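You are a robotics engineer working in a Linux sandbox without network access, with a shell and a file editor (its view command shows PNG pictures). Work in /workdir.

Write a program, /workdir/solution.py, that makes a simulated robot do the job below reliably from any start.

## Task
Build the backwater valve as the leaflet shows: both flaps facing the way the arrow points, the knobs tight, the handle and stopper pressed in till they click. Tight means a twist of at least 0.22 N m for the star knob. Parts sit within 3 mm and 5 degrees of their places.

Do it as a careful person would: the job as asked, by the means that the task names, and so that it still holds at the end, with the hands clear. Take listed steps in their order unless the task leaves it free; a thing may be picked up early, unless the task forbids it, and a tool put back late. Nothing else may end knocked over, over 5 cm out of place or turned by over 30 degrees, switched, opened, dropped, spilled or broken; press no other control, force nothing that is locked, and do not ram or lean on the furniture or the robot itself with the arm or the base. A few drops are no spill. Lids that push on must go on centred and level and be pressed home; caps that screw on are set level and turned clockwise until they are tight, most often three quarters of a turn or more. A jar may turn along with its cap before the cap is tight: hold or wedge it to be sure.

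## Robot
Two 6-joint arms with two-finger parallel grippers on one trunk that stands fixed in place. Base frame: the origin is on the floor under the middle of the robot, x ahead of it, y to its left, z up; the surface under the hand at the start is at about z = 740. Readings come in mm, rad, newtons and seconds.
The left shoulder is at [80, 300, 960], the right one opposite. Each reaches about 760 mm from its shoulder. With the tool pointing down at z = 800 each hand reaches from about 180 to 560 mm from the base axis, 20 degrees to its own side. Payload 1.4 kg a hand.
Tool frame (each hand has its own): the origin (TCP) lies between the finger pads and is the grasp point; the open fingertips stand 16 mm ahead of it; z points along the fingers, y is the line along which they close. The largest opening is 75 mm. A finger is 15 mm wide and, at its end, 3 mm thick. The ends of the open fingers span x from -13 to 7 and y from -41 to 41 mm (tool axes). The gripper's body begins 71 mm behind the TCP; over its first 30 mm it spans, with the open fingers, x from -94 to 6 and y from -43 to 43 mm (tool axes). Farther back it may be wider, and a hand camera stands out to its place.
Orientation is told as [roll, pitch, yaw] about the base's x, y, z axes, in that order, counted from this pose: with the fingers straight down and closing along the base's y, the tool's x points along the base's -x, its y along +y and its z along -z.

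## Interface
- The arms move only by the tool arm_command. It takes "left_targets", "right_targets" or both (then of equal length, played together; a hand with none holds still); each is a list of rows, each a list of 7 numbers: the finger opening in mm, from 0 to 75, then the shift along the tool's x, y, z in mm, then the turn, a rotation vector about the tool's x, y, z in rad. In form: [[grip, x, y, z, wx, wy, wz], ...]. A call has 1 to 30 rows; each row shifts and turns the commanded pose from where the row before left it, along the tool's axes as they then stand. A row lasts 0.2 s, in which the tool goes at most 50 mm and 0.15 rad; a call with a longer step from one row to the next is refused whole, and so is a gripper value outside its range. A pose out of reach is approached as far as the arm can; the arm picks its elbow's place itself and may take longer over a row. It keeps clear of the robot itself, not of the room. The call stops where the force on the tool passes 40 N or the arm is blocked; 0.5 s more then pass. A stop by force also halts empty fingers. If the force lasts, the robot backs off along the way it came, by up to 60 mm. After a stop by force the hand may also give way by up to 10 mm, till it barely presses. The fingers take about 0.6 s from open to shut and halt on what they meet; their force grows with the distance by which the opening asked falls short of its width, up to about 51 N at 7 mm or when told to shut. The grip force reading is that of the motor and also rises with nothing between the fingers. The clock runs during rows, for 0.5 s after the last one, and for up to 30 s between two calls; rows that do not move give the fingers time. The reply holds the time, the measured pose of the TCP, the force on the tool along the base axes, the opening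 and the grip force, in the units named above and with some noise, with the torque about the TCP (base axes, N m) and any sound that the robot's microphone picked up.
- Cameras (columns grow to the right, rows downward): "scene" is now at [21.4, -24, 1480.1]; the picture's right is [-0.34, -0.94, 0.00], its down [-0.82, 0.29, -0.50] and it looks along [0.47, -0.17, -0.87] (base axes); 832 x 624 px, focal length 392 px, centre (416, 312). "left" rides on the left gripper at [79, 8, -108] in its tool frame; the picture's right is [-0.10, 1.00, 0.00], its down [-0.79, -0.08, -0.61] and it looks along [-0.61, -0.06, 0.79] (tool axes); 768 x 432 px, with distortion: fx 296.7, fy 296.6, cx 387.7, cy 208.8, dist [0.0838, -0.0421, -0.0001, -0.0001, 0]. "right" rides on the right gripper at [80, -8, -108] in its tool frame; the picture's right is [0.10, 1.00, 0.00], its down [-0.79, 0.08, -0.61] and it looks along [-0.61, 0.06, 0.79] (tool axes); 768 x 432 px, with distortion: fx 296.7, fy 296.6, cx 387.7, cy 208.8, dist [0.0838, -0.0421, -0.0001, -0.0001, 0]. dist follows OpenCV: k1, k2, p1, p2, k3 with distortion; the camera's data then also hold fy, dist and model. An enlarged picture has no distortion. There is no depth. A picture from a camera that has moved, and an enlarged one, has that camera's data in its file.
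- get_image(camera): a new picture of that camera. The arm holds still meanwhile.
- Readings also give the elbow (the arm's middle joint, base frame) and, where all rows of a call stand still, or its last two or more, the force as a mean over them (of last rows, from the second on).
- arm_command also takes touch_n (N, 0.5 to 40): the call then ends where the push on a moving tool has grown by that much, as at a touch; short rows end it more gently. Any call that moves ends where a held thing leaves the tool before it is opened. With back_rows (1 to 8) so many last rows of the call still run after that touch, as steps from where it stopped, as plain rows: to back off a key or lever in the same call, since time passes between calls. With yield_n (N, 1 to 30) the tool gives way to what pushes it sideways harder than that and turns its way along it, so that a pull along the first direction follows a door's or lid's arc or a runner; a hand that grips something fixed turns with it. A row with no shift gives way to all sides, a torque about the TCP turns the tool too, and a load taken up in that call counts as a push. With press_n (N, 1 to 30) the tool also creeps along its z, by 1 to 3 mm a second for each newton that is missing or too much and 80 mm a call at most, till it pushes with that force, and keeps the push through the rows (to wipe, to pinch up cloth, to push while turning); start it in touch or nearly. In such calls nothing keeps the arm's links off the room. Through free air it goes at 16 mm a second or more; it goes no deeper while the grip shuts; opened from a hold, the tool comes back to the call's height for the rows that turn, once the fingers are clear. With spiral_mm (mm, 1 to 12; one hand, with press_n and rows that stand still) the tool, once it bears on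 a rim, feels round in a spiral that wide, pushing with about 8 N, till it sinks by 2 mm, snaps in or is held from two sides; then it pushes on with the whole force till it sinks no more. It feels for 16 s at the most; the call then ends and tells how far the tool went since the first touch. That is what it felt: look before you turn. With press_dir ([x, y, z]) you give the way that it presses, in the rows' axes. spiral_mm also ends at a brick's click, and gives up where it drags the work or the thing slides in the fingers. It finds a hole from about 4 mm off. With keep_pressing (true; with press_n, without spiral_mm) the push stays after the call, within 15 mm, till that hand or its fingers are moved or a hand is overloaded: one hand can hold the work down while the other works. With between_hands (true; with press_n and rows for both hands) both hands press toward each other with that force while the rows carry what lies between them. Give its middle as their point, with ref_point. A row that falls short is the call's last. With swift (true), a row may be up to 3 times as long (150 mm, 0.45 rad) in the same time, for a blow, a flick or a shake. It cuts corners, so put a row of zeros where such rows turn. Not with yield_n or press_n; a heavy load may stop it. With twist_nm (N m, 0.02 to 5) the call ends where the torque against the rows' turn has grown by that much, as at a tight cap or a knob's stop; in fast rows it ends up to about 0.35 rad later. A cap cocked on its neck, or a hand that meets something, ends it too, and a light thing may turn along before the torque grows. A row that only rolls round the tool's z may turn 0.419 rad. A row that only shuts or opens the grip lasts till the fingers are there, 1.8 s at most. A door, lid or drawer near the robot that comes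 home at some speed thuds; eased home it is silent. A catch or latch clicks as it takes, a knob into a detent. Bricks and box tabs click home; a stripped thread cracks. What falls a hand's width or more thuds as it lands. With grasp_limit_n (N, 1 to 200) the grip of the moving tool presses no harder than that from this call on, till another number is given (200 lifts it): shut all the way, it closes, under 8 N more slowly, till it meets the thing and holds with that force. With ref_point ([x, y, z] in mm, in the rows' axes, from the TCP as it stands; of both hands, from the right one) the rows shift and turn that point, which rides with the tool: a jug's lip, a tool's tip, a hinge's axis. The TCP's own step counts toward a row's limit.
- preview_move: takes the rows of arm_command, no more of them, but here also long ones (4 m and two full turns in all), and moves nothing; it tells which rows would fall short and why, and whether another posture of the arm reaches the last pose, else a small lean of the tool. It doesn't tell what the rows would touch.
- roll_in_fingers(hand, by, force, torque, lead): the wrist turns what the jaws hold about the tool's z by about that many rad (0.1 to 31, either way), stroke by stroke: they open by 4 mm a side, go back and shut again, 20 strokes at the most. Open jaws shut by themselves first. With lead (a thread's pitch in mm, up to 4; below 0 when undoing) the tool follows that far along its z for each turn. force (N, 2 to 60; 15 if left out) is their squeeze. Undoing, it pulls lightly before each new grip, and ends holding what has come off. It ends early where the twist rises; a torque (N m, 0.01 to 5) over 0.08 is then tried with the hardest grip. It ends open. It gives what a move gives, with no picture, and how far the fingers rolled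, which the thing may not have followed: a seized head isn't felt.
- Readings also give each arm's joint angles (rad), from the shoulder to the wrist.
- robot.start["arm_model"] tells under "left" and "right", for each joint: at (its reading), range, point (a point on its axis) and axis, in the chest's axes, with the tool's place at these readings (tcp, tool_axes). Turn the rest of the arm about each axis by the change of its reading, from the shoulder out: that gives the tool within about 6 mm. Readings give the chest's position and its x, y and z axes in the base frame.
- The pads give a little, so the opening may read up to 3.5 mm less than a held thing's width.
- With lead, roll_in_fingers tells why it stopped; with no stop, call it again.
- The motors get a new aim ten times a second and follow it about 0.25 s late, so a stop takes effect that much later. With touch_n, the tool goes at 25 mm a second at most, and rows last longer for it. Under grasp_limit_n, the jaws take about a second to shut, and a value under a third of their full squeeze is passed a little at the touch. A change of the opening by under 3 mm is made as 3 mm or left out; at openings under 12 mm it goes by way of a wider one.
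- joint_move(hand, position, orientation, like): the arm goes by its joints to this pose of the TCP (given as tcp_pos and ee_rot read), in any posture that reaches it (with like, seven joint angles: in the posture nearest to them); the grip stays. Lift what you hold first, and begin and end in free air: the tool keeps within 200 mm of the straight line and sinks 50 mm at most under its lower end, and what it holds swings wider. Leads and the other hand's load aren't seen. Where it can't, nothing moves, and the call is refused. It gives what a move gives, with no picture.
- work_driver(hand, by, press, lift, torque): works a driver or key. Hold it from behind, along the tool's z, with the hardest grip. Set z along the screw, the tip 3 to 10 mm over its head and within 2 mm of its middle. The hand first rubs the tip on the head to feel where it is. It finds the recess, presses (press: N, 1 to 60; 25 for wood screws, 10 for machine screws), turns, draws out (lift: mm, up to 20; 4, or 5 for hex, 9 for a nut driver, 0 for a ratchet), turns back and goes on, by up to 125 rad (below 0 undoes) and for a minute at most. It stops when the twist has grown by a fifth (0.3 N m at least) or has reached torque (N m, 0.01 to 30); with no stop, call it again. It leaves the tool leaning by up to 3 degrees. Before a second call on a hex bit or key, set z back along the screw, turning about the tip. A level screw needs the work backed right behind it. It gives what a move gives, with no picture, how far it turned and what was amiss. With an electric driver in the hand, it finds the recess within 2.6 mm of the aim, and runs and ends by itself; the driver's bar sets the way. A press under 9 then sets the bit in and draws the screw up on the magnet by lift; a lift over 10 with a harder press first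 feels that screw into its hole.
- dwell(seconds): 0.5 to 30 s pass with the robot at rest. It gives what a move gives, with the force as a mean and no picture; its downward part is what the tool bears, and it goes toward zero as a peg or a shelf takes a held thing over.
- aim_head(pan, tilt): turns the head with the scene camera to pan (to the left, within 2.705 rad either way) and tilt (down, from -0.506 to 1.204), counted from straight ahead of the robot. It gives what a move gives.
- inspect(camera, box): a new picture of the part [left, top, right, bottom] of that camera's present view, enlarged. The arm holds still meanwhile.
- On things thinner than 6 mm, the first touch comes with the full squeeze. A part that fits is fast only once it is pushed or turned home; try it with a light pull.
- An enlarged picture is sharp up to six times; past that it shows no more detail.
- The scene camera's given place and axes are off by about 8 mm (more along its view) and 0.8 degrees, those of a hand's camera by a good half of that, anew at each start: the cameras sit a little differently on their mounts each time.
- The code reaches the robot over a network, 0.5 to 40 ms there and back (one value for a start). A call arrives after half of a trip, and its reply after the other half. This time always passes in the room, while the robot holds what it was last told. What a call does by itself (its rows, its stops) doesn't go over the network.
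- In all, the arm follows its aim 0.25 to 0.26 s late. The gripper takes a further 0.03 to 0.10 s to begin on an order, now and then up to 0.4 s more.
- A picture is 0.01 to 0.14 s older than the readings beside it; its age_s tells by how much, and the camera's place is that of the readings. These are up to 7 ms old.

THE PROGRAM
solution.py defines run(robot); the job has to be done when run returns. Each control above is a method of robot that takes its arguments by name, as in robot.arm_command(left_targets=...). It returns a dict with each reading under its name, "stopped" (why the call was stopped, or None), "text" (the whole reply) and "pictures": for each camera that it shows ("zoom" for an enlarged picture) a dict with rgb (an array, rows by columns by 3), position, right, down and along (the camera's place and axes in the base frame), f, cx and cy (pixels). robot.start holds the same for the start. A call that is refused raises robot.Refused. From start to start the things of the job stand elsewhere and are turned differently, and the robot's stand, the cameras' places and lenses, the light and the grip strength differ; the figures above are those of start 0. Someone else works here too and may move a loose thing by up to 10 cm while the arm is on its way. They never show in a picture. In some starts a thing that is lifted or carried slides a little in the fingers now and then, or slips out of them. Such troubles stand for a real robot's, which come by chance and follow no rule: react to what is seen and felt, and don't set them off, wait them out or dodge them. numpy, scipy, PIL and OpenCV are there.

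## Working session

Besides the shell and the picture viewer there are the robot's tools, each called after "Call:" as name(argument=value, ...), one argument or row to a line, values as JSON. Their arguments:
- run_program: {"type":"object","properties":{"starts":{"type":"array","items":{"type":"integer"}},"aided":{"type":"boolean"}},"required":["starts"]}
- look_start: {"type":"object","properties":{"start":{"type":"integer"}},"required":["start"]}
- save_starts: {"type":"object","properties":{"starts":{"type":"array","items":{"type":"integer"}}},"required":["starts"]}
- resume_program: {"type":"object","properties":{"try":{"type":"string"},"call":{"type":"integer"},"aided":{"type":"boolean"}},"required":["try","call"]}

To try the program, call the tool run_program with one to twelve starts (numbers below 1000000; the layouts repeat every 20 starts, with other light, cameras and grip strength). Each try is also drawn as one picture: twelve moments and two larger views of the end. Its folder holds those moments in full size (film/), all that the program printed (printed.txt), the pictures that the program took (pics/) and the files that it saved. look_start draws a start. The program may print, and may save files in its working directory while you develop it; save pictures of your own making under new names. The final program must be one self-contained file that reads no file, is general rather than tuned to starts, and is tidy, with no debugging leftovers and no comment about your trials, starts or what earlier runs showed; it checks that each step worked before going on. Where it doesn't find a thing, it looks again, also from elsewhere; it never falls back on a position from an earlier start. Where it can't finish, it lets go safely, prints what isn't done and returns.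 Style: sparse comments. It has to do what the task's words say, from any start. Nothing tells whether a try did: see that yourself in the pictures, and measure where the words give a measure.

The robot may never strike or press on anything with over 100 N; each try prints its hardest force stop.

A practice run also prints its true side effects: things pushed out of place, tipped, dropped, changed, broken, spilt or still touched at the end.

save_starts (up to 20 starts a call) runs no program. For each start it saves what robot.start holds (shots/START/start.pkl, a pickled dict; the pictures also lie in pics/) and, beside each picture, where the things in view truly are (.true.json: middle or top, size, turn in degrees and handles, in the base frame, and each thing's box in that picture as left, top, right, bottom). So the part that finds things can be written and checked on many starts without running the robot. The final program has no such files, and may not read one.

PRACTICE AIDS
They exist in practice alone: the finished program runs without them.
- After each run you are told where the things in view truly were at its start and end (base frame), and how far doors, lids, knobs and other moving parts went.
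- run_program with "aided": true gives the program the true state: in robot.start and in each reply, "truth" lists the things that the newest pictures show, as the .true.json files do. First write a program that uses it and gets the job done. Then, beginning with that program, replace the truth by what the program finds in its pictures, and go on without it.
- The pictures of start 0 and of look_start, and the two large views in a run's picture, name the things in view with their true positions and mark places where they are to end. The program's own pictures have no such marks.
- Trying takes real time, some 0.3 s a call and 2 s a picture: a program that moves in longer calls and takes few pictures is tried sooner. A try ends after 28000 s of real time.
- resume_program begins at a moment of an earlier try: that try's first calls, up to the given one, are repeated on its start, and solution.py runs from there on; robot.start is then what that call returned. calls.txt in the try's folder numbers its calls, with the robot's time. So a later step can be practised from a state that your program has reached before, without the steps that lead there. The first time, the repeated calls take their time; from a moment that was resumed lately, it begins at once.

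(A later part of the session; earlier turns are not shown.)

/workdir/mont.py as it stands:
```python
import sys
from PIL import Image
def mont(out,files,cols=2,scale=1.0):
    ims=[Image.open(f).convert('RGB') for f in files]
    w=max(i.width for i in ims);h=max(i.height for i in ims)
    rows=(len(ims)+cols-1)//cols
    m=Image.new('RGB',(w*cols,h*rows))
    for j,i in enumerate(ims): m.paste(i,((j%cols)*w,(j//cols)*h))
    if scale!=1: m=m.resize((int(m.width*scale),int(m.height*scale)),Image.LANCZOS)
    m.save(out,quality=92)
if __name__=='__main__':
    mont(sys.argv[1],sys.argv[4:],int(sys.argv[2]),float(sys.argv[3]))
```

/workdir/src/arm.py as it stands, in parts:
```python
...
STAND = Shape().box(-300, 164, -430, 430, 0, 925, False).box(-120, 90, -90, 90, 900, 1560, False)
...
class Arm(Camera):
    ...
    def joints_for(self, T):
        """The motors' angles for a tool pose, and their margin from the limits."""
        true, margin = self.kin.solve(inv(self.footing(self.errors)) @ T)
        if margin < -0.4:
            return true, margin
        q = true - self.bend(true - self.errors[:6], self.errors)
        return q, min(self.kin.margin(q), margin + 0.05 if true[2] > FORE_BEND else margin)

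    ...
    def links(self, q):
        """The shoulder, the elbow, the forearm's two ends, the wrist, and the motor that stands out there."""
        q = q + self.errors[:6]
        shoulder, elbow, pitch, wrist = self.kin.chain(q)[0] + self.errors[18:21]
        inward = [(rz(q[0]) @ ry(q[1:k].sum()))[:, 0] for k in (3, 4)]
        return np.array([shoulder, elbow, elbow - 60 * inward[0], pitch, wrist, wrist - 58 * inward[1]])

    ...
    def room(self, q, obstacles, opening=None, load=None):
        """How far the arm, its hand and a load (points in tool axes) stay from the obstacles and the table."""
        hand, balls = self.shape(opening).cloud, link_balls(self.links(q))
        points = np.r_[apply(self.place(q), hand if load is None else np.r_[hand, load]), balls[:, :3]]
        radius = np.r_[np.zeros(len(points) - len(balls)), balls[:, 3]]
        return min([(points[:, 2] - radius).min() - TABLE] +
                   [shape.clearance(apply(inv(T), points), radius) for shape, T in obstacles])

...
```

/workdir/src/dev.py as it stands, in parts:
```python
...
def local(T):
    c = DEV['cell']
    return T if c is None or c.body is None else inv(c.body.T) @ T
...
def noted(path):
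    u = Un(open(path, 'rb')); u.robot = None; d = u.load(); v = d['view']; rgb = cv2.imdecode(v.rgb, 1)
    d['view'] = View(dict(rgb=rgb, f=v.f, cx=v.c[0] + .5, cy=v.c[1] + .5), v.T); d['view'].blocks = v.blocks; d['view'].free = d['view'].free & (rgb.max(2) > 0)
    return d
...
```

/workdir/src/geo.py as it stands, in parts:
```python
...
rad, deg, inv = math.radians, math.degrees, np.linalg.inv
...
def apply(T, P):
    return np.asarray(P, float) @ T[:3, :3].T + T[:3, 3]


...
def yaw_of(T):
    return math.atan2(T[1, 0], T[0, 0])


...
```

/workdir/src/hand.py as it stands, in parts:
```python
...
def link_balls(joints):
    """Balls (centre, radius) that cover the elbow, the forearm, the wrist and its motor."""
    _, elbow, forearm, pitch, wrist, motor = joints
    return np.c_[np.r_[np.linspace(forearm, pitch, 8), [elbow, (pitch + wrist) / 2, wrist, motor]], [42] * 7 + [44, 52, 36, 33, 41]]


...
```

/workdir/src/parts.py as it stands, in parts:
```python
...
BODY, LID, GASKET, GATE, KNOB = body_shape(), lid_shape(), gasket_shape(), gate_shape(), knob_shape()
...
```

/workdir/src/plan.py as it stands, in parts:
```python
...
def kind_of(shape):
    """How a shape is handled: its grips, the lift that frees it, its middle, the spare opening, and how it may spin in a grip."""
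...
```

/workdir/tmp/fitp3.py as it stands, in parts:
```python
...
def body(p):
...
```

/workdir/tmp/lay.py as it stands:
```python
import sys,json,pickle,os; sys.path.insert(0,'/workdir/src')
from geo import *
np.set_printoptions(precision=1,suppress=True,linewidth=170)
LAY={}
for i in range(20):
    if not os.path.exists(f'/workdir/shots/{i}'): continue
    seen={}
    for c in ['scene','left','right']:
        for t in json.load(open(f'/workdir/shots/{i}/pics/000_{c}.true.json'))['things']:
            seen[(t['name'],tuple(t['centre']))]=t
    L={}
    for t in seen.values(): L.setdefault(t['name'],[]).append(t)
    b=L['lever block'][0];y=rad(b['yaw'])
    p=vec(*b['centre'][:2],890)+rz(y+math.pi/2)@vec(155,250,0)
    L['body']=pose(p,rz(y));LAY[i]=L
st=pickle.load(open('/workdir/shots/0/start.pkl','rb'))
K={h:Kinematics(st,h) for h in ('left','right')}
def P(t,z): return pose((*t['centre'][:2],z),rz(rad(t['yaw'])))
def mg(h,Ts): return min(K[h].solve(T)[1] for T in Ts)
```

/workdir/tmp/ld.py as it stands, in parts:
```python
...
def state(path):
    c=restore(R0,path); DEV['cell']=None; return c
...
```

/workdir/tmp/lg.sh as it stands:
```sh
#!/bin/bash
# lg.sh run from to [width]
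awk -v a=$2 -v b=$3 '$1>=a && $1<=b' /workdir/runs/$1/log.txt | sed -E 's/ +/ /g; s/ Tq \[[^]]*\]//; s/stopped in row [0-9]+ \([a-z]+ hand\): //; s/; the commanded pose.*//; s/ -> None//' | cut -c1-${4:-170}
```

```bash
cd /workdir && cat dv.py | head -60; cat tmp/plantest.py; ls runs | tail -20; free -m; grep -n "TROUBLE" runs/025_start{4,6,15}/log.txt | cut -c1-200
```

```text
import json,glob,pickle,os,sys,time
from scipy.optimize import least_squares
exec(''.join(open(f'/workdir/src/{n}.py').read() for n in os.environ.get('MODS','geo vis parts hand arm').split()))
from PIL import Image
np.set_printoptions(precision=2,suppress=True,linewidth=170)
def load(path):
    path=path[:-4] if path.endswith('.png') else path
    p=json.load(open(path+'.json'));p['rgb']=np.array(Image.open(path+'.png').convert('RGB'));return p
def draw(view,items,scale=1,sp=3):
    im=cv2.resize(view.rgb,None,fx=scale,fy=scale,interpolation=cv2.INTER_CUBIC)
    for k,(s,T) in enumerate(items):
        _,uv,_=view.edges_of(s,T,sp)
        for u,v in (uv+.5)*scale-.5:
            im[int(round(v)):int(round(v))+1+(scale>1),int(round(u)):int(round(u))+1+(scale>1)]=[(0,255,0),(0,255,255),(255,0,255),(0,80,255)][k%4]
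    return im
def show(ims,out='/workdir/tmp/a.jpg',cols=2,scale=1):
    w=max(i.shape[1] for i in ims);h=max(i.shape[0] for i in ims)
    m=np.zeros((h*((len(ims)+cols-1)//cols),w*min(cols,len(ims)),3),np.uint8)
    for j,i in enumerate(ims): m[j//cols*h:j//cols*h+i.shape[0],j%cols*w:j%cols*w+i.shape[1]]=i
    if scale!=1: m=cv2.resize(m,None,fx=scale,fy=scale,interpolation=cv2.INTER_AREA)
    Image.fromarray(m).save(out,quality=93,subsampling=0)

def kept(run,tag):
    out=[]
    for f in sorted(glob.glob(f'/workdir/runs/{run}*/v*_{tag}.pkl')):
        d=pickle.load(open(f,'rb'));d['view']=View(dict(rgb=d['rgb'],f=d['f'],cx=d['c'][0]+.5,cy=d['c'][1]+.5),d['T']);out.append(d)
    return out
def fmt(x): return np.r_[x[:3],np.degrees(x[3:])]

def refine(make,p0,sig,data,iters=4,reach=5,floor=.12,shared=None,quiet=False):
    """data: dicts view,T,prior,loose,centre(opt),arg(opt). Joint fit of shape parameters and poses."""
    p=np.array(p0,float);p0=p.copy();n=len(p)
    for it in range(iters):
        H=np.diag(1/np.array(sig,float)**2);b=H@(p0-p);rr=[];cache={}
        for d in data:
            v=d['view'];arg=d.get('arg',())
            if arg not in cache: cache[arg]=[make(p,*arg)]+[make(p+np.eye(n)[k]*.02,*arg) for k in range(n)]
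            Ss=cache[arg];S=Ss[0];c=apply(d['T'],d.get('anchor',np.zeros(3)))
            f=fit_edges(S,d['T'],[v],d['loose'],reach if it else 2*reach,c,d['prior'],3);T=d['T']=f.T;d['support']=f.support;c=f.centre
            eye=apply(inv(T),v.T[:3,3]);Ls=[s.segments(eye) for s in Ss];L=Ls[0]
            ln=np.linalg.norm(v.project(apply(T,L[:,1]))-v.project(apply(T,L[:,0])),axis=1).clip(0,2000);tot=np.r_[0,np.cumsum(ln+1e-9)];at=np.arange(1.5,tot[-1],3.)
            k=np.searchsorted(tot,at)-1;s=((at-tot[k])/(tot[k+1]-tot[k]))[:,None]
            pts=lambda L:L[k,0]*(1-s)+L[k,1]*s
            P=pts(L);ok=~S.hides(P,eye)&v.sees(apply(T,P));k,s=k[ok],s[ok];W=apply(T,pts(L));uv=v.project(W)
            if len(k)<10: continue
            t=v.project(W+.01*(L[k,1]-L[k,0])@T[:3,:3].T)-uv;t/=np.linalg.norm(t,axis=1)[:,None];nn=t[:,::-1]*(1,-1)
            g=v.contrast(uv,nn,reach+1);a,bb,cc=g[:,:-2],g[:,1:-1],g[:,2:]
            sc=np.where((bb>=a)&(bb>cc),bb,0)*np.exp(-.5*(np.arange(-reach,reach+1)/(.7*reach))**2);m=sc.argmax(1);i=np.arange(len(m))
            r=-(m-reach+.5*(a-cc)[i,m]/np.minimum((a-2*bb+cc)[i,m],-1e-6));w=(sc[i,m]>floor*.5)*strength(bb[i,m])/(1+(r/1.5)**2)/1.5**2
            Jp=np.array([((v.project(apply(T,pts(Lk)))-uv)*nn).sum(1)/.02 for Lk in Ls[1:]]).T;Jx=jacobian(v,W,nn,c)
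            st=np.diag(1/np.array(d['loose'],float)**2);A=Jx.T@(w[:,None]*Jx)+st;Bm=Jp.T@(w[:,None]*Jx);gx=Jx.T@(w*r)-st@twist_between(T,d['prior'],c)
            H+=Jp.T@(w[:,None]*Jp)-Bm@np.linalg.solve(A,Bm.T);b-=Jp.T@(w*r)-Bm@np.linalg.solve(A,gx);rr.append(r[w>.02])
        p=p+np.linalg.solve(H,b)
    if not quiet: print('mad %.2f'%np.median(abs(np.concatenate(rr))),'support',np.array([d['support'] for d in data][:12]),'\n p',p,'\n sd',np.sqrt(np.diag(np.linalg.inv(H))))
    return p
import os,sys;os.environ['MODS']='geo vis parts hand arm sur plan act job'
exec(open('/workdir/dv.py').read());exec(open('/workdir/tmp/lay.py').read().replace('from geo import *','').replace('def P(','def P_(').replace('K={','K_={'))
class RB: start=pickle.load(open('/workdir/shots/2/start.pkl','rb'))
HID={4:(-54,194),13:(-57,-131),15:(-62,147)}
def cell(i):
    c=Job(RB);L=LAY[i];c.body=c.things['body']=Thing('body',BODY,L['body']);c.top=(L['body']@pose((0,110,-150)),vec(640,370))
    for n,m,s,z in (('steel flap gate','steel gate',GATE,750),('black flap gate','black gate',GATE,750),('backwater valve lid','lid',LID,740),('lid gasket','gasket',GASKET,756),('lever block','block',BLOCK,740),('test stopper','stopper',STOPPER,740)):
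        if n in L: c.things[m]=Thing(m,s,P_(L[n][0],z))
    for g in ('steel gate','black gate'): c.things[g].T=c.things[g].T@pose((-4,0,0))
    c.things['rest']=Thing('rest',REST,shifted(c.things['gasket'].T,-16*UP));c.things['rack']=Thing('rack',RACK,c.things['steel gate'].T@pose((-35,0,-10)))
    c.things['leaflet']=Thing('leaflet',LEAFLET,c.at(*{0:(383,289),13:(278,293),15:(298,300),4:(289,298)}.get(i,(300,300)),-150,-.2))
    Ks=[P_(t,740) for t in L['star knob']]+([c.at(*HID[i],-150)] if i in HID else [])
    for k,T in enumerate(sorted(Ks,key=lambda T:-(inv(c.body.T)@T)[1,3])): c.things[f'knob {k+1}']=Thing(f'knob {k+1}',KNOB,T)
    if i==0: c.things['stopper']=Thing('stopper',STOPPER,c.at(383,-124,-150))
    t=L['locking handle'][0];Rr=rz(rad(t['yaw']))@rx(rad(t['tilt']));c.things['handle']=Thing('handle',HANDLE,pose(vec(*t['centre'])-Rr@vec(0,0,29),Rr))
    return c
def desc(p):
    def g(a,x):
        z=x.T[:3,2];return f"{a.name[0].upper()}w{x.width:.0f}({np.round(apply(x.T,(0,0,14))).astype(int).tolist()} {deg(math.acos(-z[2])):.0f})".replace(', ',',')
    o=[]
    for s in p:
        o.append(g(s[1],s[2]) if s[0]=='take' else f"lay{np.round(s[1][:2,3])}" if s[0]=='lay' else f"PASS t{deg(tilt_of(s[1])):.0f} "+g(s[2],s[3]) if s[0]=='pass' else 'put%.0f'%(s[1][-1][2,3]-890)+(' s%.0f'%deg(gap(s[1][-1],s[1][-3])[1]) if len(s[1])>4 else ''))
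    return ' '.join(o)
def goals(c,name):
    at=c.at
    if 'gate' in name:
        x=SLOTS[name[0]=='b'];return [((e-FLOOR)/40,[at(x,0,z) for z in (22,8,e)]) for e in np.arange(FLOOR, -85, 10.5)]
    if name=='gasket': return [(0,[at(0,0,z,a) for z in (42,25,8.5)]) for a in (0,math.pi)]
    if name=='lid': return [(0,[at(0,0,z) for z in (42,25,3)])]
    if name=='handle': return [(0,[at(LOCK,0,z,a) for z in (43,27,-9)]) for a in (0,math.pi)]
    if name=='stopper': return [(0,[at(TEST,0,z,a) for z in (43,27,10.5)]) for a in angles(0,345,15)]
    x,y=STUDS[int(name[-1])-1];return [(co,[at(x,y,z,a) for z in (40,24,18)]+strokes(at(x,y,11,a),st)) for a in angles(0,348,12) for co,st in STROKES]
if __name__=='__main__':
  only=sys.argv[2].split(',') if len(sys.argv)>2 else None
  for i in (map(int,sys.argv[1].split(',')) if sys.argv[1]!='all' else LAY):
    c=cell(i);print('--',i)
    for n in ['steel gate','black gate','gasket','lid']+KNOBS+['handle','stopper']:
        if n not in c.things: continue
        G=goals(c,n);t0=time.time()
        if not only or any(o in n for o in only):
            try: pl=Planner(c,c.things[n],G);p=pl.solve();print(f'  {n:10} {pl.total:.1f} {time.time()-t0:.1f}s',desc(p),flush=True)
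            except Trouble as e: print(f'  {n:10} FAIL {time.time()-t0:.1f}s pick',np.isfinite(pl.rest[0]).sum(),'put',np.isfinite(pl.put.min(0)).sum(),flush=True)
        c.things[n].T=G[0][1][-1]
        if n=='gasket': c.things[n].T=c.body.T
019_start15
019_start2
019_start4
020_start2
021_start2
022_start2
023_start2
024_start2
025_start0
025_start1
025_start12
025_start13
025_start14
025_start15
025_start18
025_start3
025_start4
025_start6
025_start8
025_start9
               total        used        free      shared  buff/cache   available
Mem:            3984         370        3258          13         595        3613
Swap:              0           0           0
runs/025_start4/log.txt:481: 233   462s       TROUBLE in grab : the left hand met something
runs/025_start4/log.txt:482: 233   462s     TROUBLE in take : the left hand met something
runs/025_start4/log.txt:483: 233   462s   TROUBLE in put : the left hand met something
runs/025_start6/log.txt:760: 455  1044s       TROUBLE in grab : the knob 2 is not where it was
runs/025_start6/log.txt:761: 455  1044s     TROUBLE in take : the knob 2 is not where it was
runs/025_start6/log.txt:762: 455  1044s   TROUBLE in put : the knob 2 is not where it was
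runs/025_start6/log.txt:870: 499  1136s     TROUBLE in start_thread : the knob 2 has not caught the thread
runs/025_start6/log.txt:871: 499  1136s   TROUBLE in screw : the knob 2 has not caught the thread
runs/025_start15/log.txt:1216: 761  1986s         TROUBLE in clasp : the stopper was not gripped
runs/025_start15/log.txt:1217: 761  1986s       TROUBLE in grab : the stopper was not gripped
runs/025_start15/log.txt:1218: 761  1986s     TROUBLE in take : the stopper was not gripped
runs/025_start15/log.txt:1219: 761  1986s   TROUBLE in put : the stopper was not gripped
```

```bash
cd /workdir && echo ---4; tmp/lg.sh 025_start4 222 246 190; echo ---6; tmp/lg.sh 025_start6 440 462 170 | head -60
```

```text
---4
 222 439s review . (leaflet lid knob 1 knob 2 knob 3 knob 4 handle stopper)
 222 439s ~ review LEAFLET sup 0.86 n 110 moved [ 0.2 0.1 0.3 -0.1 0. 0. ]
 222 439s ~ review LID sup 0.83 n 259 moved [-0.2 0.2 0.2 -0. 0. 0.1]
 222 439s ~ review KNOB sup 0.93 n 31 moved [-0.1 -0.3 -0. -0. 0. 0.3]
 222 439s ~ review KNOB sup 0.92 n 31 moved [ 0.1 -0.2 -0. -0. 0. 0.2]
 222 439s ~ review KNOB sup 0.94 n 30 moved [-0.1 0.2 -0. -0. 0. -0.1]
 222 439s ~ review HANDLE sup 0.82 n 55 moved [-0. 0.5 -0. 0. 0. 0.1]
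 222 439s ~ review STOPPER sup 0.80 n 47 moved [-1.2 -0.1 -0.1 -0. 0. 0. ]
 222 439s ~ review BLOCK sup 0.85 n 73 moved [ 0. 0. -0. 0. -0. 0.1]
 222 439s search (lid gasket steel gate black gate knob 1 knob 2 knob 3 knob 4)
 222 439s `locate -> lid 
 222 439s put lid ((0 (<-0.0,0.0,42.0 y0 t0> <-0.0,0.0,25.0 y0 t0> <-0.0,0.0,3.0 y0 t0>))) [..] 4
 222 439s PLAN lid 3.0 cpu 0.5: (take left w14([-3,-11,18] 52)) (lay <-493.5,-140.8,-150.3 y-178 t0>) (take left w14([-3,0,14] 0)) put <-0.0,0.0,3.0 y0 t0>
 222 439s take lid left w14([-3,-11,18] 52)
 222 439s grab lid left w14([-3,-11,18] 52)
 223 442s L fingers 34 | at [-286.6 -83.1 184.7] lag [0.6 0.3 1. ] open 33.1 F [-0. -0. 1.] 
 225 451s L travel <339.3,-25.2,-69.3 y-96 t127> | at [337.7 -25.3 -67.7] lag [-1.1 1.1 1.5] open 33.1 F [ 0. -0. 0.] 
 226 451s ~ spot LID sup 0.73 n 291 moved [ 3.2 -5.6 3.4 -0.3 -0.1 0.2]
 226 451s spot left lid (8 8 2.50 0.01 0.01 0.10) -> <345.7,-0.4,-146.6 y174 t0> 
 227 453s L glide <347.2,-11.7,-97.3 y-96 t128> 60 touch_n=14 | at [346.6 -12.7 -96.7] lag [-1.2 -0.3 0.7] open 33.1 F [-3. 2. 0.] 
 230 457s L settle <347.2,-11.7,-97.3 y-96 t128> 1.20 -> 0.74 | at [347.6 -11.2 -98.2] lag [ 0.3 0. -0.5] open 33.1 F [ 2. -0. 0.] 
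 231 457s ~ spot LID sup 0.77 n 411 moved [ 5.3 0.7 0.3 0. -0.1 0.3]
 231 457s spot left lid (8 8 2.50 0.01 0.01 0.10) -> <349.1,3.8,-146.3 y174 t0> 
 232 460s STOPPED the force on the tool changed by as much as was asked
 232 460s L glide <351.9,3.5,-119.4 y-95 t127> 25 touch_n=14 -> the force on the tool changed by as much as was asked; the c | at [ 359.3 8.1 -111.9] lag [ 9.4 -0.7 5.7] open 33.1 F [-30. 15
 233 462s L glide <347.6,-11.2,-98.2 y-96 t128> | at [348.3 -11.4 -96.4] lag [ 0.4 -0.6 1.8] open 33.1 F [-1. 1. 1.] 
 233 462s TROUBLE in grab : the left hand met something
 233 462s TROUBLE in take : the left hand met something
 233 462s TROUBLE in put : the left hand met something
 233 462s recover
 233 462s clear_off left
 234 464s L glide <346.7,-25.8,-76.1 y-96 t128> 40 | at [342.8 -27.5 -83.5] lag [-3.7 1.4 -7.8] open 33.1 F [ 0. 1. -1.] 
 235 465s L glide <341.3,-41.8,-63.0 y-98 t128> 40 | at [336.3 -43.3 -70.6] lag [-4.3 2.3 -8. ] open 33.1 F [ 2. -2. 0.] 
 237 473s L travel [ 1.2 -0.3 1.7 1.2 0. 0. ] | at [-286.9 -83.5 181.1] lag [-0.1 0.3 -2.4] open 33.1 F [ 0. -0. 1.] 
 237 473s clear_off right
 237 473s clear_off left
 237 473s clear_off right
 237 473s locate lid <-0.0,0.0,3.0 y0 t0> (1.50 0.01)
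 237 473s scan scene (leaflet lid knob 1 knob 2 knob 3 knob 4 handle stopper)
 238 473s review . (leaflet lid knob 1 knob 2 knob 3 knob 4 handle stopper)
 238 473s ~ review LEAFLET sup 0.86 n 110 moved [ 0.2 0.2 0.3 -0.1 0. 0. ]
 238 473s ~ review LID sup 0.83 n 262 moved [-10.6 5. -0.8 0. 0.2 -0.6]
 238 473s ~ review KNOB sup 0.93 n 31 moved [-0.1 -0.3 -0. -0. 0. 0.2]
 238 473s ~ review KNOB sup 0.92 n 31 moved [ 0.1 -0.2 -0. -0. 0. 0.2]
 238 473s ~ review KNOB sup 0.94 n 30 moved [-0.1 0.2 -0. -0. 0. -0.1]
 238 473s ~ review HANDLE sup 0.82 n 55 moved [-0. 0.5 -0. 0. 0. 0.1]
 238 473s ~ review STOPPER sup 0.80 n 47 moved [-1.2 -0. -0.1 -0. -0. 0. ]
 238 473s ~ review BLOCK sup 0.85 n 73 moved [ 0.1 0. -0. 0. -0. 0.1]
 238 473s search (lid gasket steel gate black gate knob 1 knob 2 knob 3 knob 4)
 238 473s `locate -> lid 
 238 473s put lid ((0 (<-0.0,0.0,42.0 y0 t0> <-0.0,0.0,25.0 y0 t0> <-0.0,0.0,3.0 y0 t0>))) [..] 4
 238 473s PLAN lid 5.5 cpu 0.5: (take left w23([58,0,15] 30)) (lay <-479.1,-22.2,-150.3 y-22 t0>) (take left w14([-3,2,15] 8)) put <-0.0,0.0,3.0 y0 t0>
 238 473s take lid left w23([58,0,15] 30)
 238 473s grab lid left w23([58,0,15] 30)
 239 475s L fingers 37.00 | at [-286.9 -83.5 181. ] lag [ 0. 0. -0.1] open 37.2 F [-0. -0. -0.] 
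 240 485s L travel <273.5,-4.5,-61.4 y-141 t150> | at [272. -5.9 -60.7] lag [-2. 0.1 0.7] open 37.2 F [ 1. -0. -0.] 
 241 485s ~ spot LID sup 0.71 n 714 moved [-7.4 1.2 -1.6 -0. 0.1 -0.6]
 241 485s spot left lid (8 8 2.50 0.01 0.01 0.10) -> <343.0,-0.6,-147.9 y174 t0> 
 242 488s L glide <274.5,-2.5,-96.7 y-141 t150> 60 touch_n=14 | at [275.3 -3.6 -94.7] lag [-0.3 -1.4 2.2] open 37.2 F [0. 1. 1.] 
 243 489s L settle <274.5,-2.5,-96.7 y-141 t150> 1.20 -> 0.42 | at [274.6 -2.3 -97.5] lag [ 0.1 0. -0.4] open 37.2 F [ 1. -0. 0.] 
 244 489s ~ spot LID sup 0.72 n 670 moved [-0.3 2.5 0.1 -0. 0.3 0.3]
 244 489s spot left lid (8 8 2.50 0.01 0.01 0.10) -> <341.0,1.0,-147.8 y174 t0> 
 245 491s L glide <277.7,2.9,-120.5 y-141 t150> 25 touch_n=14 | at [ 278. 3.5 -119.6] lag [0.6 0.2 1. ] open 37.2 F [ 3. -1. -1.] 
 245 491s L settle <277.7,2.9,-120.5 y-141 t150> 1.20 -> 0.83 | at [ 278. 3.5 -119.6] lag [0.3 0.1 0.5] open 37.2 F [ 3. -1. -1.] 
 246 493s L fingers 0 | at [ 277.9 3.4 -120.1] lag [0.2 0.1 0. ] open 22.8 F [2. 1. 1.] 
 246 493s clasp left lid w23([58,0,15] 30) | at [ 277.9 3.4 -120.1] lag [0.2 0.1 0. ] open 22.8 F [2. 1. 1.] 
 246 493s `grab -> True 
---6
 440 1006s send {'twist_nm': 0.25} | at [-100.2 64.7 35.2] lag [-2.6 2. 2.5] open 36.7 F [1. 0. 0.]
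 442 1010s STOPPED the torque grew by the amount asked
 442 1010s send {'twist_nm': 0.25} | at [-96.6 65.1 34.5] lag [0. 0. 0.] open 37.2 F [4. 2. 3.]
 444 1014s STOPPED the torque grew by the amount asked
 444 1014s send {'twist_nm': 0.36} | at [-97.8 65.2 34.7] lag [0. 0. 0.] open 37.2 F [2. 2. 3.]
 445 1016s R fingers 53.60 | at [-97.7 64.1 32.5] lag [-1. -0.1 -2.3] open 53.2 F [1. 0. 0.] 
 445 1016s leave right
 446 1017s R glide <-97.5,42.2,77.4 y-89 t128> | at [-98. 43.1 76.9] lag [ 0.9 0.5 -0.5] open 53.2 F [-0. -1. -1.] 
 448 1026s L travel [ 1.2 -0.3 1.7 1.2 0. 0. ] | at [-675.5 -418.5 193.7] lag [1.1 0.4 0.6] open 64.4 F [ 1. -0. -0.] 
 450 1034s R travel [-1.2 -0.3 1.7 1.2 0. 0. ] | at [ 399.5 -414.1 194.7] lag [ 0.5 -0. 2.4] open 53.2 F [-0. -1. 1.] 
 450 1034s examine knob 1 <-97.0,77.0,11.0 y32 t0> (1.50 0.30)
 451 1034s ~ examine KNOB sup 0.82 n 183 moved [ 0.2 0.4 0.8 -0.8 0.6 22.7]
 451 1034s `examine -> True 
 451 1034s === CHECKPOINT knob 1 done real 1274s cpu 94s pics 111
 451 1034s === STEP knob 2
 451 1034s locate knob 2 <97.0,77.0,15.0 y-0 t0> (1.50 0.30)
 451 1034s scan scene (leaflet knob 2 knob 3 knob 4 handle stopper block)
 452 1034s review . (leaflet knob 2 knob 3 knob 4 handle stopper block)
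 452 1034s ~ review LEAFLET sup 0.64 n 143 moved [-5.2 0.9 1.5 -0.2 0.4 -0.2]
 452 1034s ~ review KNOB sup 0.91 n 27 moved [-0.3 -0. -0. -0. 0. 0.1]
 452 1034s ~ review KNOB sup 0.92 n 30 moved [ 0.2 0.3 -0. -0. 0. -0. ]
 452 1034s ~ review KNOB sup 0.91 n 29 moved [-0.5 0. -0. -0. -0. 0. ]
 452 1034s ~ review HANDLE sup 0.72 n 51 moved [ 0.4 -0.5 -0. 0. 0. 0.7]
 452 1034s ~ review STOPPER sup 0.76 n 41 moved [-1.2 0.8 -0.1 -0. -0. -0. ]
 452 1034s ~ review BLOCK sup 0.76 n 65 moved [-0. -0.1 -0. -0. -0. 0. ]
 452 1034s search (lid gasket steel gate black gate knob 1 knob 2 knob 3 knob 4)
 452 1034s `locate -> knob 2 
 452 1034s put knob 2 ((0.00 (<97.0,77.0,40.0 y-0 t0> <97.0,77.0,24.0 y-0 t0> <97.0,77.0,18.0 y-0 t0> <97.0,77.0,11.0 y-0 t0> <97.0,77.0,11.0 y-36 t0> <97.0,77.0,11.0 y-7
 452 1034s PLAN knob 2 0.2 cpu 0.0: (take right w37([-1,1,12] 52)) put <97.0,77.0,18.0 y84 t0>
 452 1034s take knob 2 right w37([-1,1,12] 52)
 452 1034s grab knob 2 right w37([-1,1,12] 52)
 453 1037s R fingers 50.60 | at [ 399.7 -414.7 194.7] lag [-0.2 -0.2 2.4] open 50.1 F [ 0. -1. 0.] 
 454 1044s R travel <-123.3,-204.9,-75.2 y-115 t128> | at [-122.5 -204.6 -75. ] lag [ 0.2 -0.8 0.2] open 50.1 F [-0. 1. -0.] 
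 455 1044s ~ spot KNOB sup 0.23 n 141 moved [13.5 -5.3 4.8 -0.3 0.4 0.6]
 455 1044s spot right knob 2 (8 8 2.50 0.01 0.01 0.10) 
 455 1044s TROUBLE in grab : the knob 2 is not where it was
 455 1044s TROUBLE in take : the knob 2 is not where it was
 455 1044s TROUBLE in put : the knob 2 is not where it was
 455 1044s recover
 455 1044s clear_off left
 455 1044s clear_off right
 456 1046s R glide <-128.7,-217.8,-54.7 y-115 t127> 40 | at [-129.9 -219.3 -55.7] lag [-1.5 1.3 -1. ] open 50.1 F [ 0. 0. -0.] 
 457 1048s R glide <-136.0,-232.4,-35.3 y-115 t128> 40 | at [-137.3 -234. -37. ] lag [-1.7 1.3 -1.7] open 50.1 F [ 0. 1. -0.] 
 458 1049s R glide <-143.4,-247.1,-16.6 y-115 t128> 40 | at [-144.3 -247.9 -17.5] lag [-0.8 1. -1. ] open 50.1 F [ 1. 1. -1.] 
 459 1051s R glide <-150.5,-260.8,2.9 y-115 t128> 40 | at [-150.9 -261. 2.3] lag [-0.1 0.4 -0.6] open 50.1 F [ 0. -1. 0.] 
 460 1053s R glide <-157.1,-274.0,22.8 y-115 t128> 40 | at [-157.9 -274. 22. ] lag [-0.1 0.9 -0.7] open 50.1 F [ 1. -1. 0.] 
 461 1059s R travel [-1.2 -0.3 1.7 1.2 0. 0. ] | at [ 400.6 -415.1 190.4] lag [-0.6 -1.1 -1.9] open 50.1 F [ 0. 0. -0.] 
 461 1059s clear_off left
 461 1059s clear_off right
 461 1059s locate knob 2 <97.0,77.0,15.0 y-0 t0> (1.50 0.30)
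 461 1059s scan scene (leaflet knob 3 knob 4 handle stopper block)
 462 1059s review . (leaflet knob 3 knob 4 handle stopper block)
 462 1059s ~ review LEAFLET sup 0.64 n 143 moved [-5.3 0.9 1.5 -0.2 0.4 -0.1]
 462 1059s ~ review KNOB sup 0.92 n 30 moved [ 0.2 0.3 -0. -0. 0. -0. ]
 462 1059s ~ review KNOB sup 0.91 n 29 moved [-0.5 0. -0. -0. -0. 0. ]
 462 1059s ~ review HANDLE sup 0.73 n 51 moved [ 0.4 -0.5 -0. 0. 0. 0.6]
 462 1059s ~ review STOPPER sup 0.74 n 41 moved [-1.2 0.9 -0.1 0. -0. -0. ]
 462 1059s ~ review BLOCK sup 0.76 n 65 moved [ 0. -0.1 -0. -0. -0. 0. ]
 462 1059s guesses KNOB . -> (fit0.90/28) 
 462 1059s confirm knob 2 KNOB scene fit0.90/28
```

```bash
cd /workdir && ls runs/025_start4/ | grep -E "^o02(2[5-9]|3[0-2])" ; python3 mont.py tmp/a.jpg 2 0.9 runs/025_start4/o0226_spot_LID.jpg runs/025_start4/o0231_spot_LID.jpg runs/025_start6/o0455_spot_KNOB.jpg runs/025_start15/o07{59,60,58}*.jpg 2>&1 | tail -1; ls runs/025_start15 | grep -E "^o07(5[0-9]|6[0-2])"
```

```text
o0226_spot_LID.jpg
o0231_spot_LID.jpg
FileNotFoundError: [Errno 2] No such file or directory: 'runs/025_start15/o0759*.jpg'
o0751_examine_HANDLE.jpg
o0755_spot_STOPPER.jpg
o0758_spot_STOPPER.jpg
```

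```bash
cd /workdir && python3 mont.py tmp/a.jpg 2 0.9 runs/025_start4/o0226_spot_LID.jpg runs/025_start4/o0231_spot_LID.jpg runs/025_start15/o0755_spot_STOPPER.jpg runs/025_start15/o0758_spot_STOPPER.jpg; tmp/lg.sh 025_start15 753 775 170 | grep -v review | head -50
```

```text
 753 1971s R fingers 44 | at [246. -76. 198.1] lag [-0.4 0.3 -0.5] open 44.5 F [ 0. -1. -0.] 
 754 1976s R travel <403.2,-150.4,-56.9 y131 t165> | at [ 402.3 -150.9 -56.9] lag [0.2 1.1 0.1] open 44.5 F [ 0. -2. -0.] 
 755 1976s ~ spot STOPPER sup 0.65 n 250 moved [-8.2 -2.8 1.5 -0.3 0.8 0.5]
 755 1976s spot right stopper (8 8 2.50 0.01 0.01 0.10) -> <418.9,-162.8,-148.7 y-49 t1> 
 756 1979s R glide <413.8,-157.5,-90.3 y131 t164> 60 touch_n=14 | at [ 412.6 -157.8 -88.5] lag [0.7 1. 1.8] open 44.5 F [0. 0. 0.] 
 757 1980s R settle <413.8,-157.5,-90.3 y131 t164> 1.20 -> 0.95 | at [ 414.1 -157.1 -91.7] lag [ 0. -0.3 -0.7] open 44.5 F [-0. 1. -0.] 
 758 1980s ~ spot STOPPER sup 0.70 n 259 moved [ 0.2 0. 0. 0. 0.6 -0. ]
 758 1980s spot right stopper (8 8 2.50 0.01 0.01 0.10) -> <418.8,-162.8,-148.6 y-49 t1> 
 759 1983s R glide <415.7,-159.7,-115.1 y131 t164> 25 touch_n=14 | at [ 416.3 -159.8 -115.1] lag [-0.5 -0.3 0. ] open 44.5 F [-0. 0. 1.] 
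 759 1983s R settle <415.7,-159.7,-115.1 y131 t164> 1.20 -> 0.63 | at [ 416.3 -159.8 -115.1] lag [-0.2 -0.2 0. ] open 44.5 F [-0. 0. 1.] 
 760 1984s R fingers 0 | at [ 416.6 -160.4 -115.5] lag [-0.8 0. -0.5] open 32.6 F [ 0. -1. 1.] 
 761 1986s R fingers 44 | at [ 416.6 -160.2 -115.5] lag [-0.7 -0.1 -0.5] open 43.7 F [0. 1. 0.] 
 761 1986s TROUBLE in clasp : the stopper was not gripped
 761 1986s TROUBLE in grab : the stopper was not gripped
 761 1986s TROUBLE in take : the stopper was not gripped
 761 1986s TROUBLE in put : the stopper was not gripped
 761 1986s recover
 761 1986s clear_off left
 761 1986s clear_off right
 762 1988s R glide <413.3,-156.8,-91.0 y131 t164> 40 | at [ 414. -157.9 -91.3] lag [-1.2 0.2 -0.3] open 43.7 F [ 0. 1. -0.] 
 763 1989s R glide <410.7,-154.5,-66.8 y131 t164> 40 | at [ 410.5 -153.9 -68.6] lag [ 0.5 -0.3 -1.8] open 43.7 F [-1. -0. -0.] 
 764 1995s R travel [-1.2 -0.3 1.7 1.2 0. 0. ] | at [247.3 -73.7 199.1] lag [ 0.3 -2.2 0.6] open 43.7 F [ 0. -0. 0.] 
 764 1995s clear_off left
 764 1995s clear_off right
 764 1995s locate stopper <-64.5,0.2,11.5 y-0 t0> (1.50 0.30)
 764 1995s scan scene (leaflet stopper block)
 765 1995s search (lid gasket steel gate black gate knob 1 knob 2 knob 3 knob 4)
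 765 1995s `locate -> stopper 
 765 1995s put stopper ((0 (<-64.5,0.2,43.0 y-0 t0> <-64.5,0.2,27.0 y-0 t0> <-64.5,0.2,13.5 y-0 t0>)) (0 (<-64.5,0.2,43.0 y15 t0> <-64.5,0.2,27.0 y15 t0> <-64.5,0.2,13.5 
 765 1995s PLAN stopper 0.0 cpu 0.0: (take right w26([0,0,20] 15)) put <-64.5,0.2,13.5 y75 t0>
 765 1995s take stopper right w26([0,0,20] 15)
 765 1995s grab stopper right w26([0,0,20] 15)
 766 1996s R fingers 44 | at [247.2 -73.6 199.2] lag [0.1 0. 0.1] open 43.7 F [ 0. -1. -1.] 
 767 2001s R travel <407.9,-155.8,-55.7 y146 t164> | at [ 407.8 -156. -54.7] lag [-0.1 0.2 1. ] open 43.7 F [0. 0. 0.] 
 768 2001s ~ spot STOPPER sup 0.66 n 254 moved [ 0.4 -0.9 -0.1 -0.3 0.1 0.3]
 768 2001s spot right stopper (8 8 2.50 0.01 0.01 0.10) -> <419.2,-161.8,-148.7 y-48 t2> 
 769 2004s R glide <412.3,-157.6,-90.5 y147 t163> 60 touch_n=14 | at [ 413.4 -158. -89.3] lag [-1. -0.4 1.2] open 43.7 F [0. 0. 1.] 
 770 2005s R settle <412.3,-157.6,-90.5 y147 t163> 1.20 -> 0.24 | at [ 412.2 -157.4 -90.7] lag [ 0.1 -0. -0.1] open 43.7 F [ 0. -0. -0.] 
 771 2005s ~ spot STOPPER sup 0.70 n 255 moved [-0.3 -0.3 0.1 -0. 0.1 0.3]
 771 2005s spot right stopper (8 8 2.50 0.01 0.01 0.10) -> <419.7,-161.8,-148.7 y-48 t2> 
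 772 2008s R glide <415.7,-159.5,-115.2 y147 t163> 25 touch_n=14 | at [ 415.6 -159.2 -115. ] lag [ 0.3 -0.1 0.2] open 43.7 F [0. 0. 0.] 
 772 2008s R settle <415.7,-159.5,-115.2 y147 t163> 1.20 -> 0.34 | at [ 415.6 -159.2 -115. ] lag [ 0.1 -0.1 0.1] open 43.7 F [0. 0. 0.] 
 773 2009s R fingers 0 | at [ 415.4 -159.4 -114.2] lag [0.1 0.2 0.9] open 24.8 F [ 1. -0. 0.] 
 773 2009s clasp right stopper w26([0,0,20] 15) | at [ 415.4 -159.4 -114.2] lag [0.1 0.2 0.9] open 24.8 F [ 1. -0. 0.] 
 773 2009s `grab -> True 
 774 2011s R glide <415.4,-159.4,-79.2 y147 t163> 50 | at [ 414.9 -159.6 -81.5] lag [ 0.2 0.5 -2.3] open 24.8 F [ 0. -1. -1.] 
 774 2011s R settle <415.4,-159.4,-79.2 y147 t163> 4 tries=2 -> 1.28 | at [ 414.9 -159.6 -81.5] lag [ 0.1 0.3 -1.1] open 24.8 F [ 0. -1. -1.] 
 775 2011s ~ regard STOPPER sup 0.73 n 175 moved [-0.7 -0.3 -0. -0.1 0.8 -0. ]
 775 2011s ~ regard STOPPER sup 0.73 n 174 moved [-0.8 -0.3 -0.1 -0.1 0.8 0. ]
 775 2011s PLAN stopper 0.0 cpu 0.0: put <-64.5,0.2,13.5 y60 t0>
```

View /workdir/tmp/a.jpg

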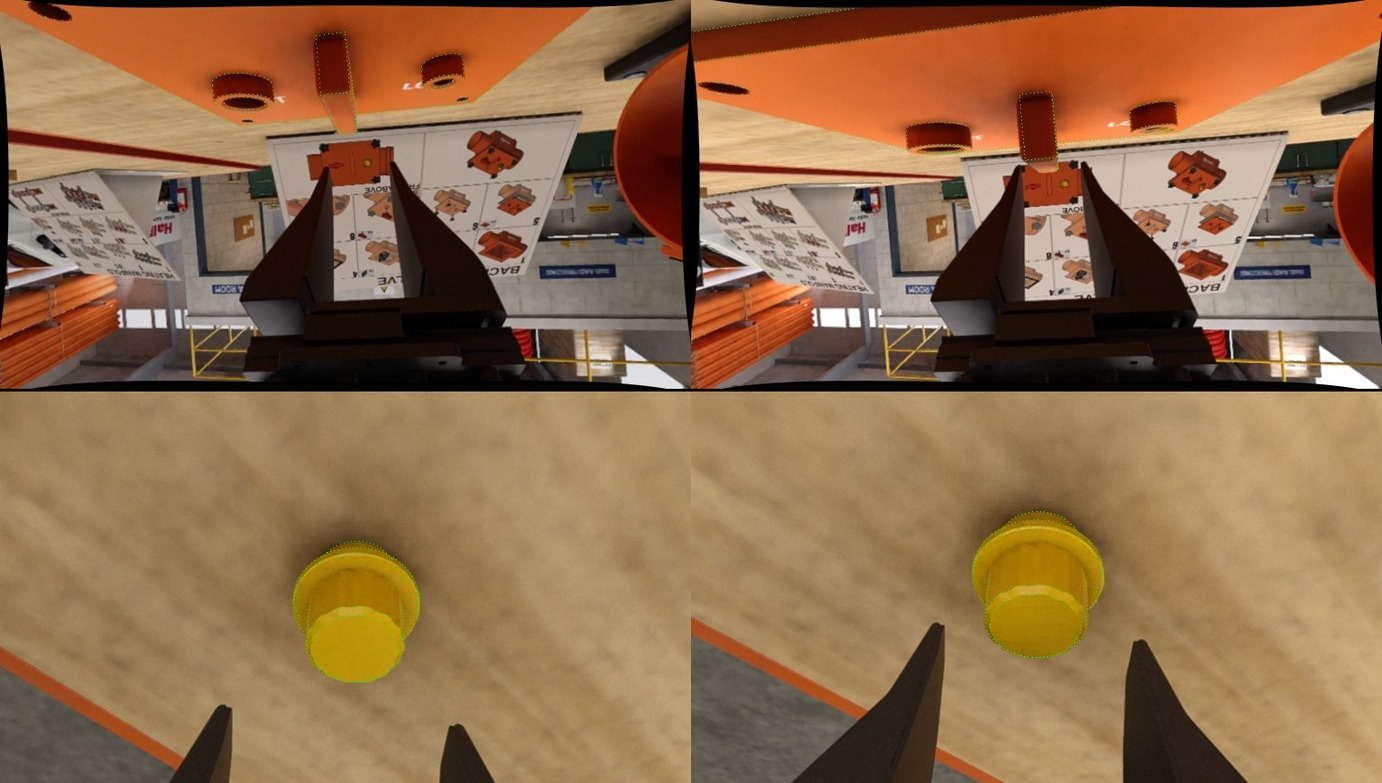

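```bash
cd /workdir && grep -E "^ 232 " runs/025_start4/log.txt | cut -c1-420; sed -n '232,233p' runs/025_start4/calls.txt | cut -c1-300; cat > tmp/t1.py <<'E'
exec(open('/workdir/tmp/ld.py').read())
import glob
print(glob.glob('/workdir/runs/025_start4/state*'))
c=state(sorted(glob.glob('/workdir/runs/025_start4/state_22*'))[0])
arm=c.arms[0];lid=c.things['lid']
print(local(lid.T)[:3,3], c.body.T[:3,3], deg(yaw_of(c.body.T)))
d=noted('/workdir/runs/025_start4/n0231_spot_LID.pkl');T=d['fit'].T
g=[g for g in kind_of(LID).grips if np.allclose(apply(g.T,(0,0,14)).round(),(-3,-11,18))]
for x in g:
    P=T@x.T;q,m=arm.joints_for(P);print('margin',m,q)
    if m>0:
        for n,t in c.things.items(): print(n, round(arm.room(q,[(t.shape,T if n=='lid' else t.T)],34),1),end='; ')
        print('\nstand',arm.room(q,[(STAND,np.eye(4))],34)); print(link_balls(arm.links(q)).round())
        print(apply(inv(c.body.T),link_balls(arm.links(q))[:,:3]).round())
E
python3 tmp/t1.py
```

```text
 232   460s            STOPPED stopped in row 7 (left hand): the force on the tool changed by as much as was asked; the commanded pose now lies on the row's line, as far along as the tool got
 232   460s       L glide <351.9,3.5,-119.4 y-95 t127> 25 touch_n=14 -> stopped in row 7 (left hand): the force on the tool changed by as much as was asked; the c | at [ 359.3    8.1 -111.9] lag [ 9.4 -0.7  5.7] open 33.1 F [-30.  15.  -1.] Tq [ 0.   -0.04  0.01] 
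232 460.0 s arm_command
233 461.8 s arm_command
['/workdir/runs/025_start4/state_826.pkl', '/workdir/runs/025_start4/state_118.pkl', '/workdir/runs/025_start4/state_710.pkl', '/workdir/runs/025_start4/state_412.pkl', '/workdir/runs/025_start4/state_177.pkl', '/workdir/runs/025_start4/state_305.pkl', '/workdir/runs/025_start4/state_510.pkl', '/workdir/runs/025_start4/state_608.pkl', '/workdir/runs/025_start4/state_81.pkl', '/workdir/runs/025_start4/state_221.pkl', '/workdir/runs/025_start4/state_780.pkl']
[669.07 149.27 740.02] [424.07 384.18 890.  ] -44.04667578020143
margin -1.7356469539840724 [-0.16  1.51  0.24  1.85  0.48  2.41]
margin 0.03691155779488585 [-0.42  1.42  0.48  0.6  -0.78 -0.88]
body 15.5; leaflet 15.5; lid 4.0; knob 1 15.5; knob 2 15.5; knob 3 15.5; handle 15.5; stopper 15.5; block 15.5; rack 15.5; rest 15.5; knob 4 15.5; steel gate 15.5; black gate 15.5; gasket 15.5; 
stand 15.548176192123378
[[ 353.  183. 1056.   42.]
 [ 383.  170. 1044.   42.]
 [ 413.  156. 1032.   42.]
 [ 443.  143. 1021.   42.]
 [ 473.  130. 1009.   42.]
 [ 503.  117.  997.   42.]
 [ 534.  103.  985.   42.]
 [ 564.   90.  974.   44.]
 [ 334.  191. 1000.   52.]
 [ 581.   83.  942.   36.]
 [ 598.   75.  910.   33.]
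 [ 644.   55.  940.   41.]]
[[  89. -194.  166.]
 [ 120. -183.  154.]
 [ 150. -172.  142.]
 [ 181. -160.  131.]
 [ 212. -149.  119.]
 [ 243. -137.  107.]
 [ 274. -126.   95.]
 [ 305. -114.   84.]
 [  70. -202.  110.]
 [ 323. -108.   52.]
 [ 340. -101.   20.]
 [ 387.  -84.   50.]]
```

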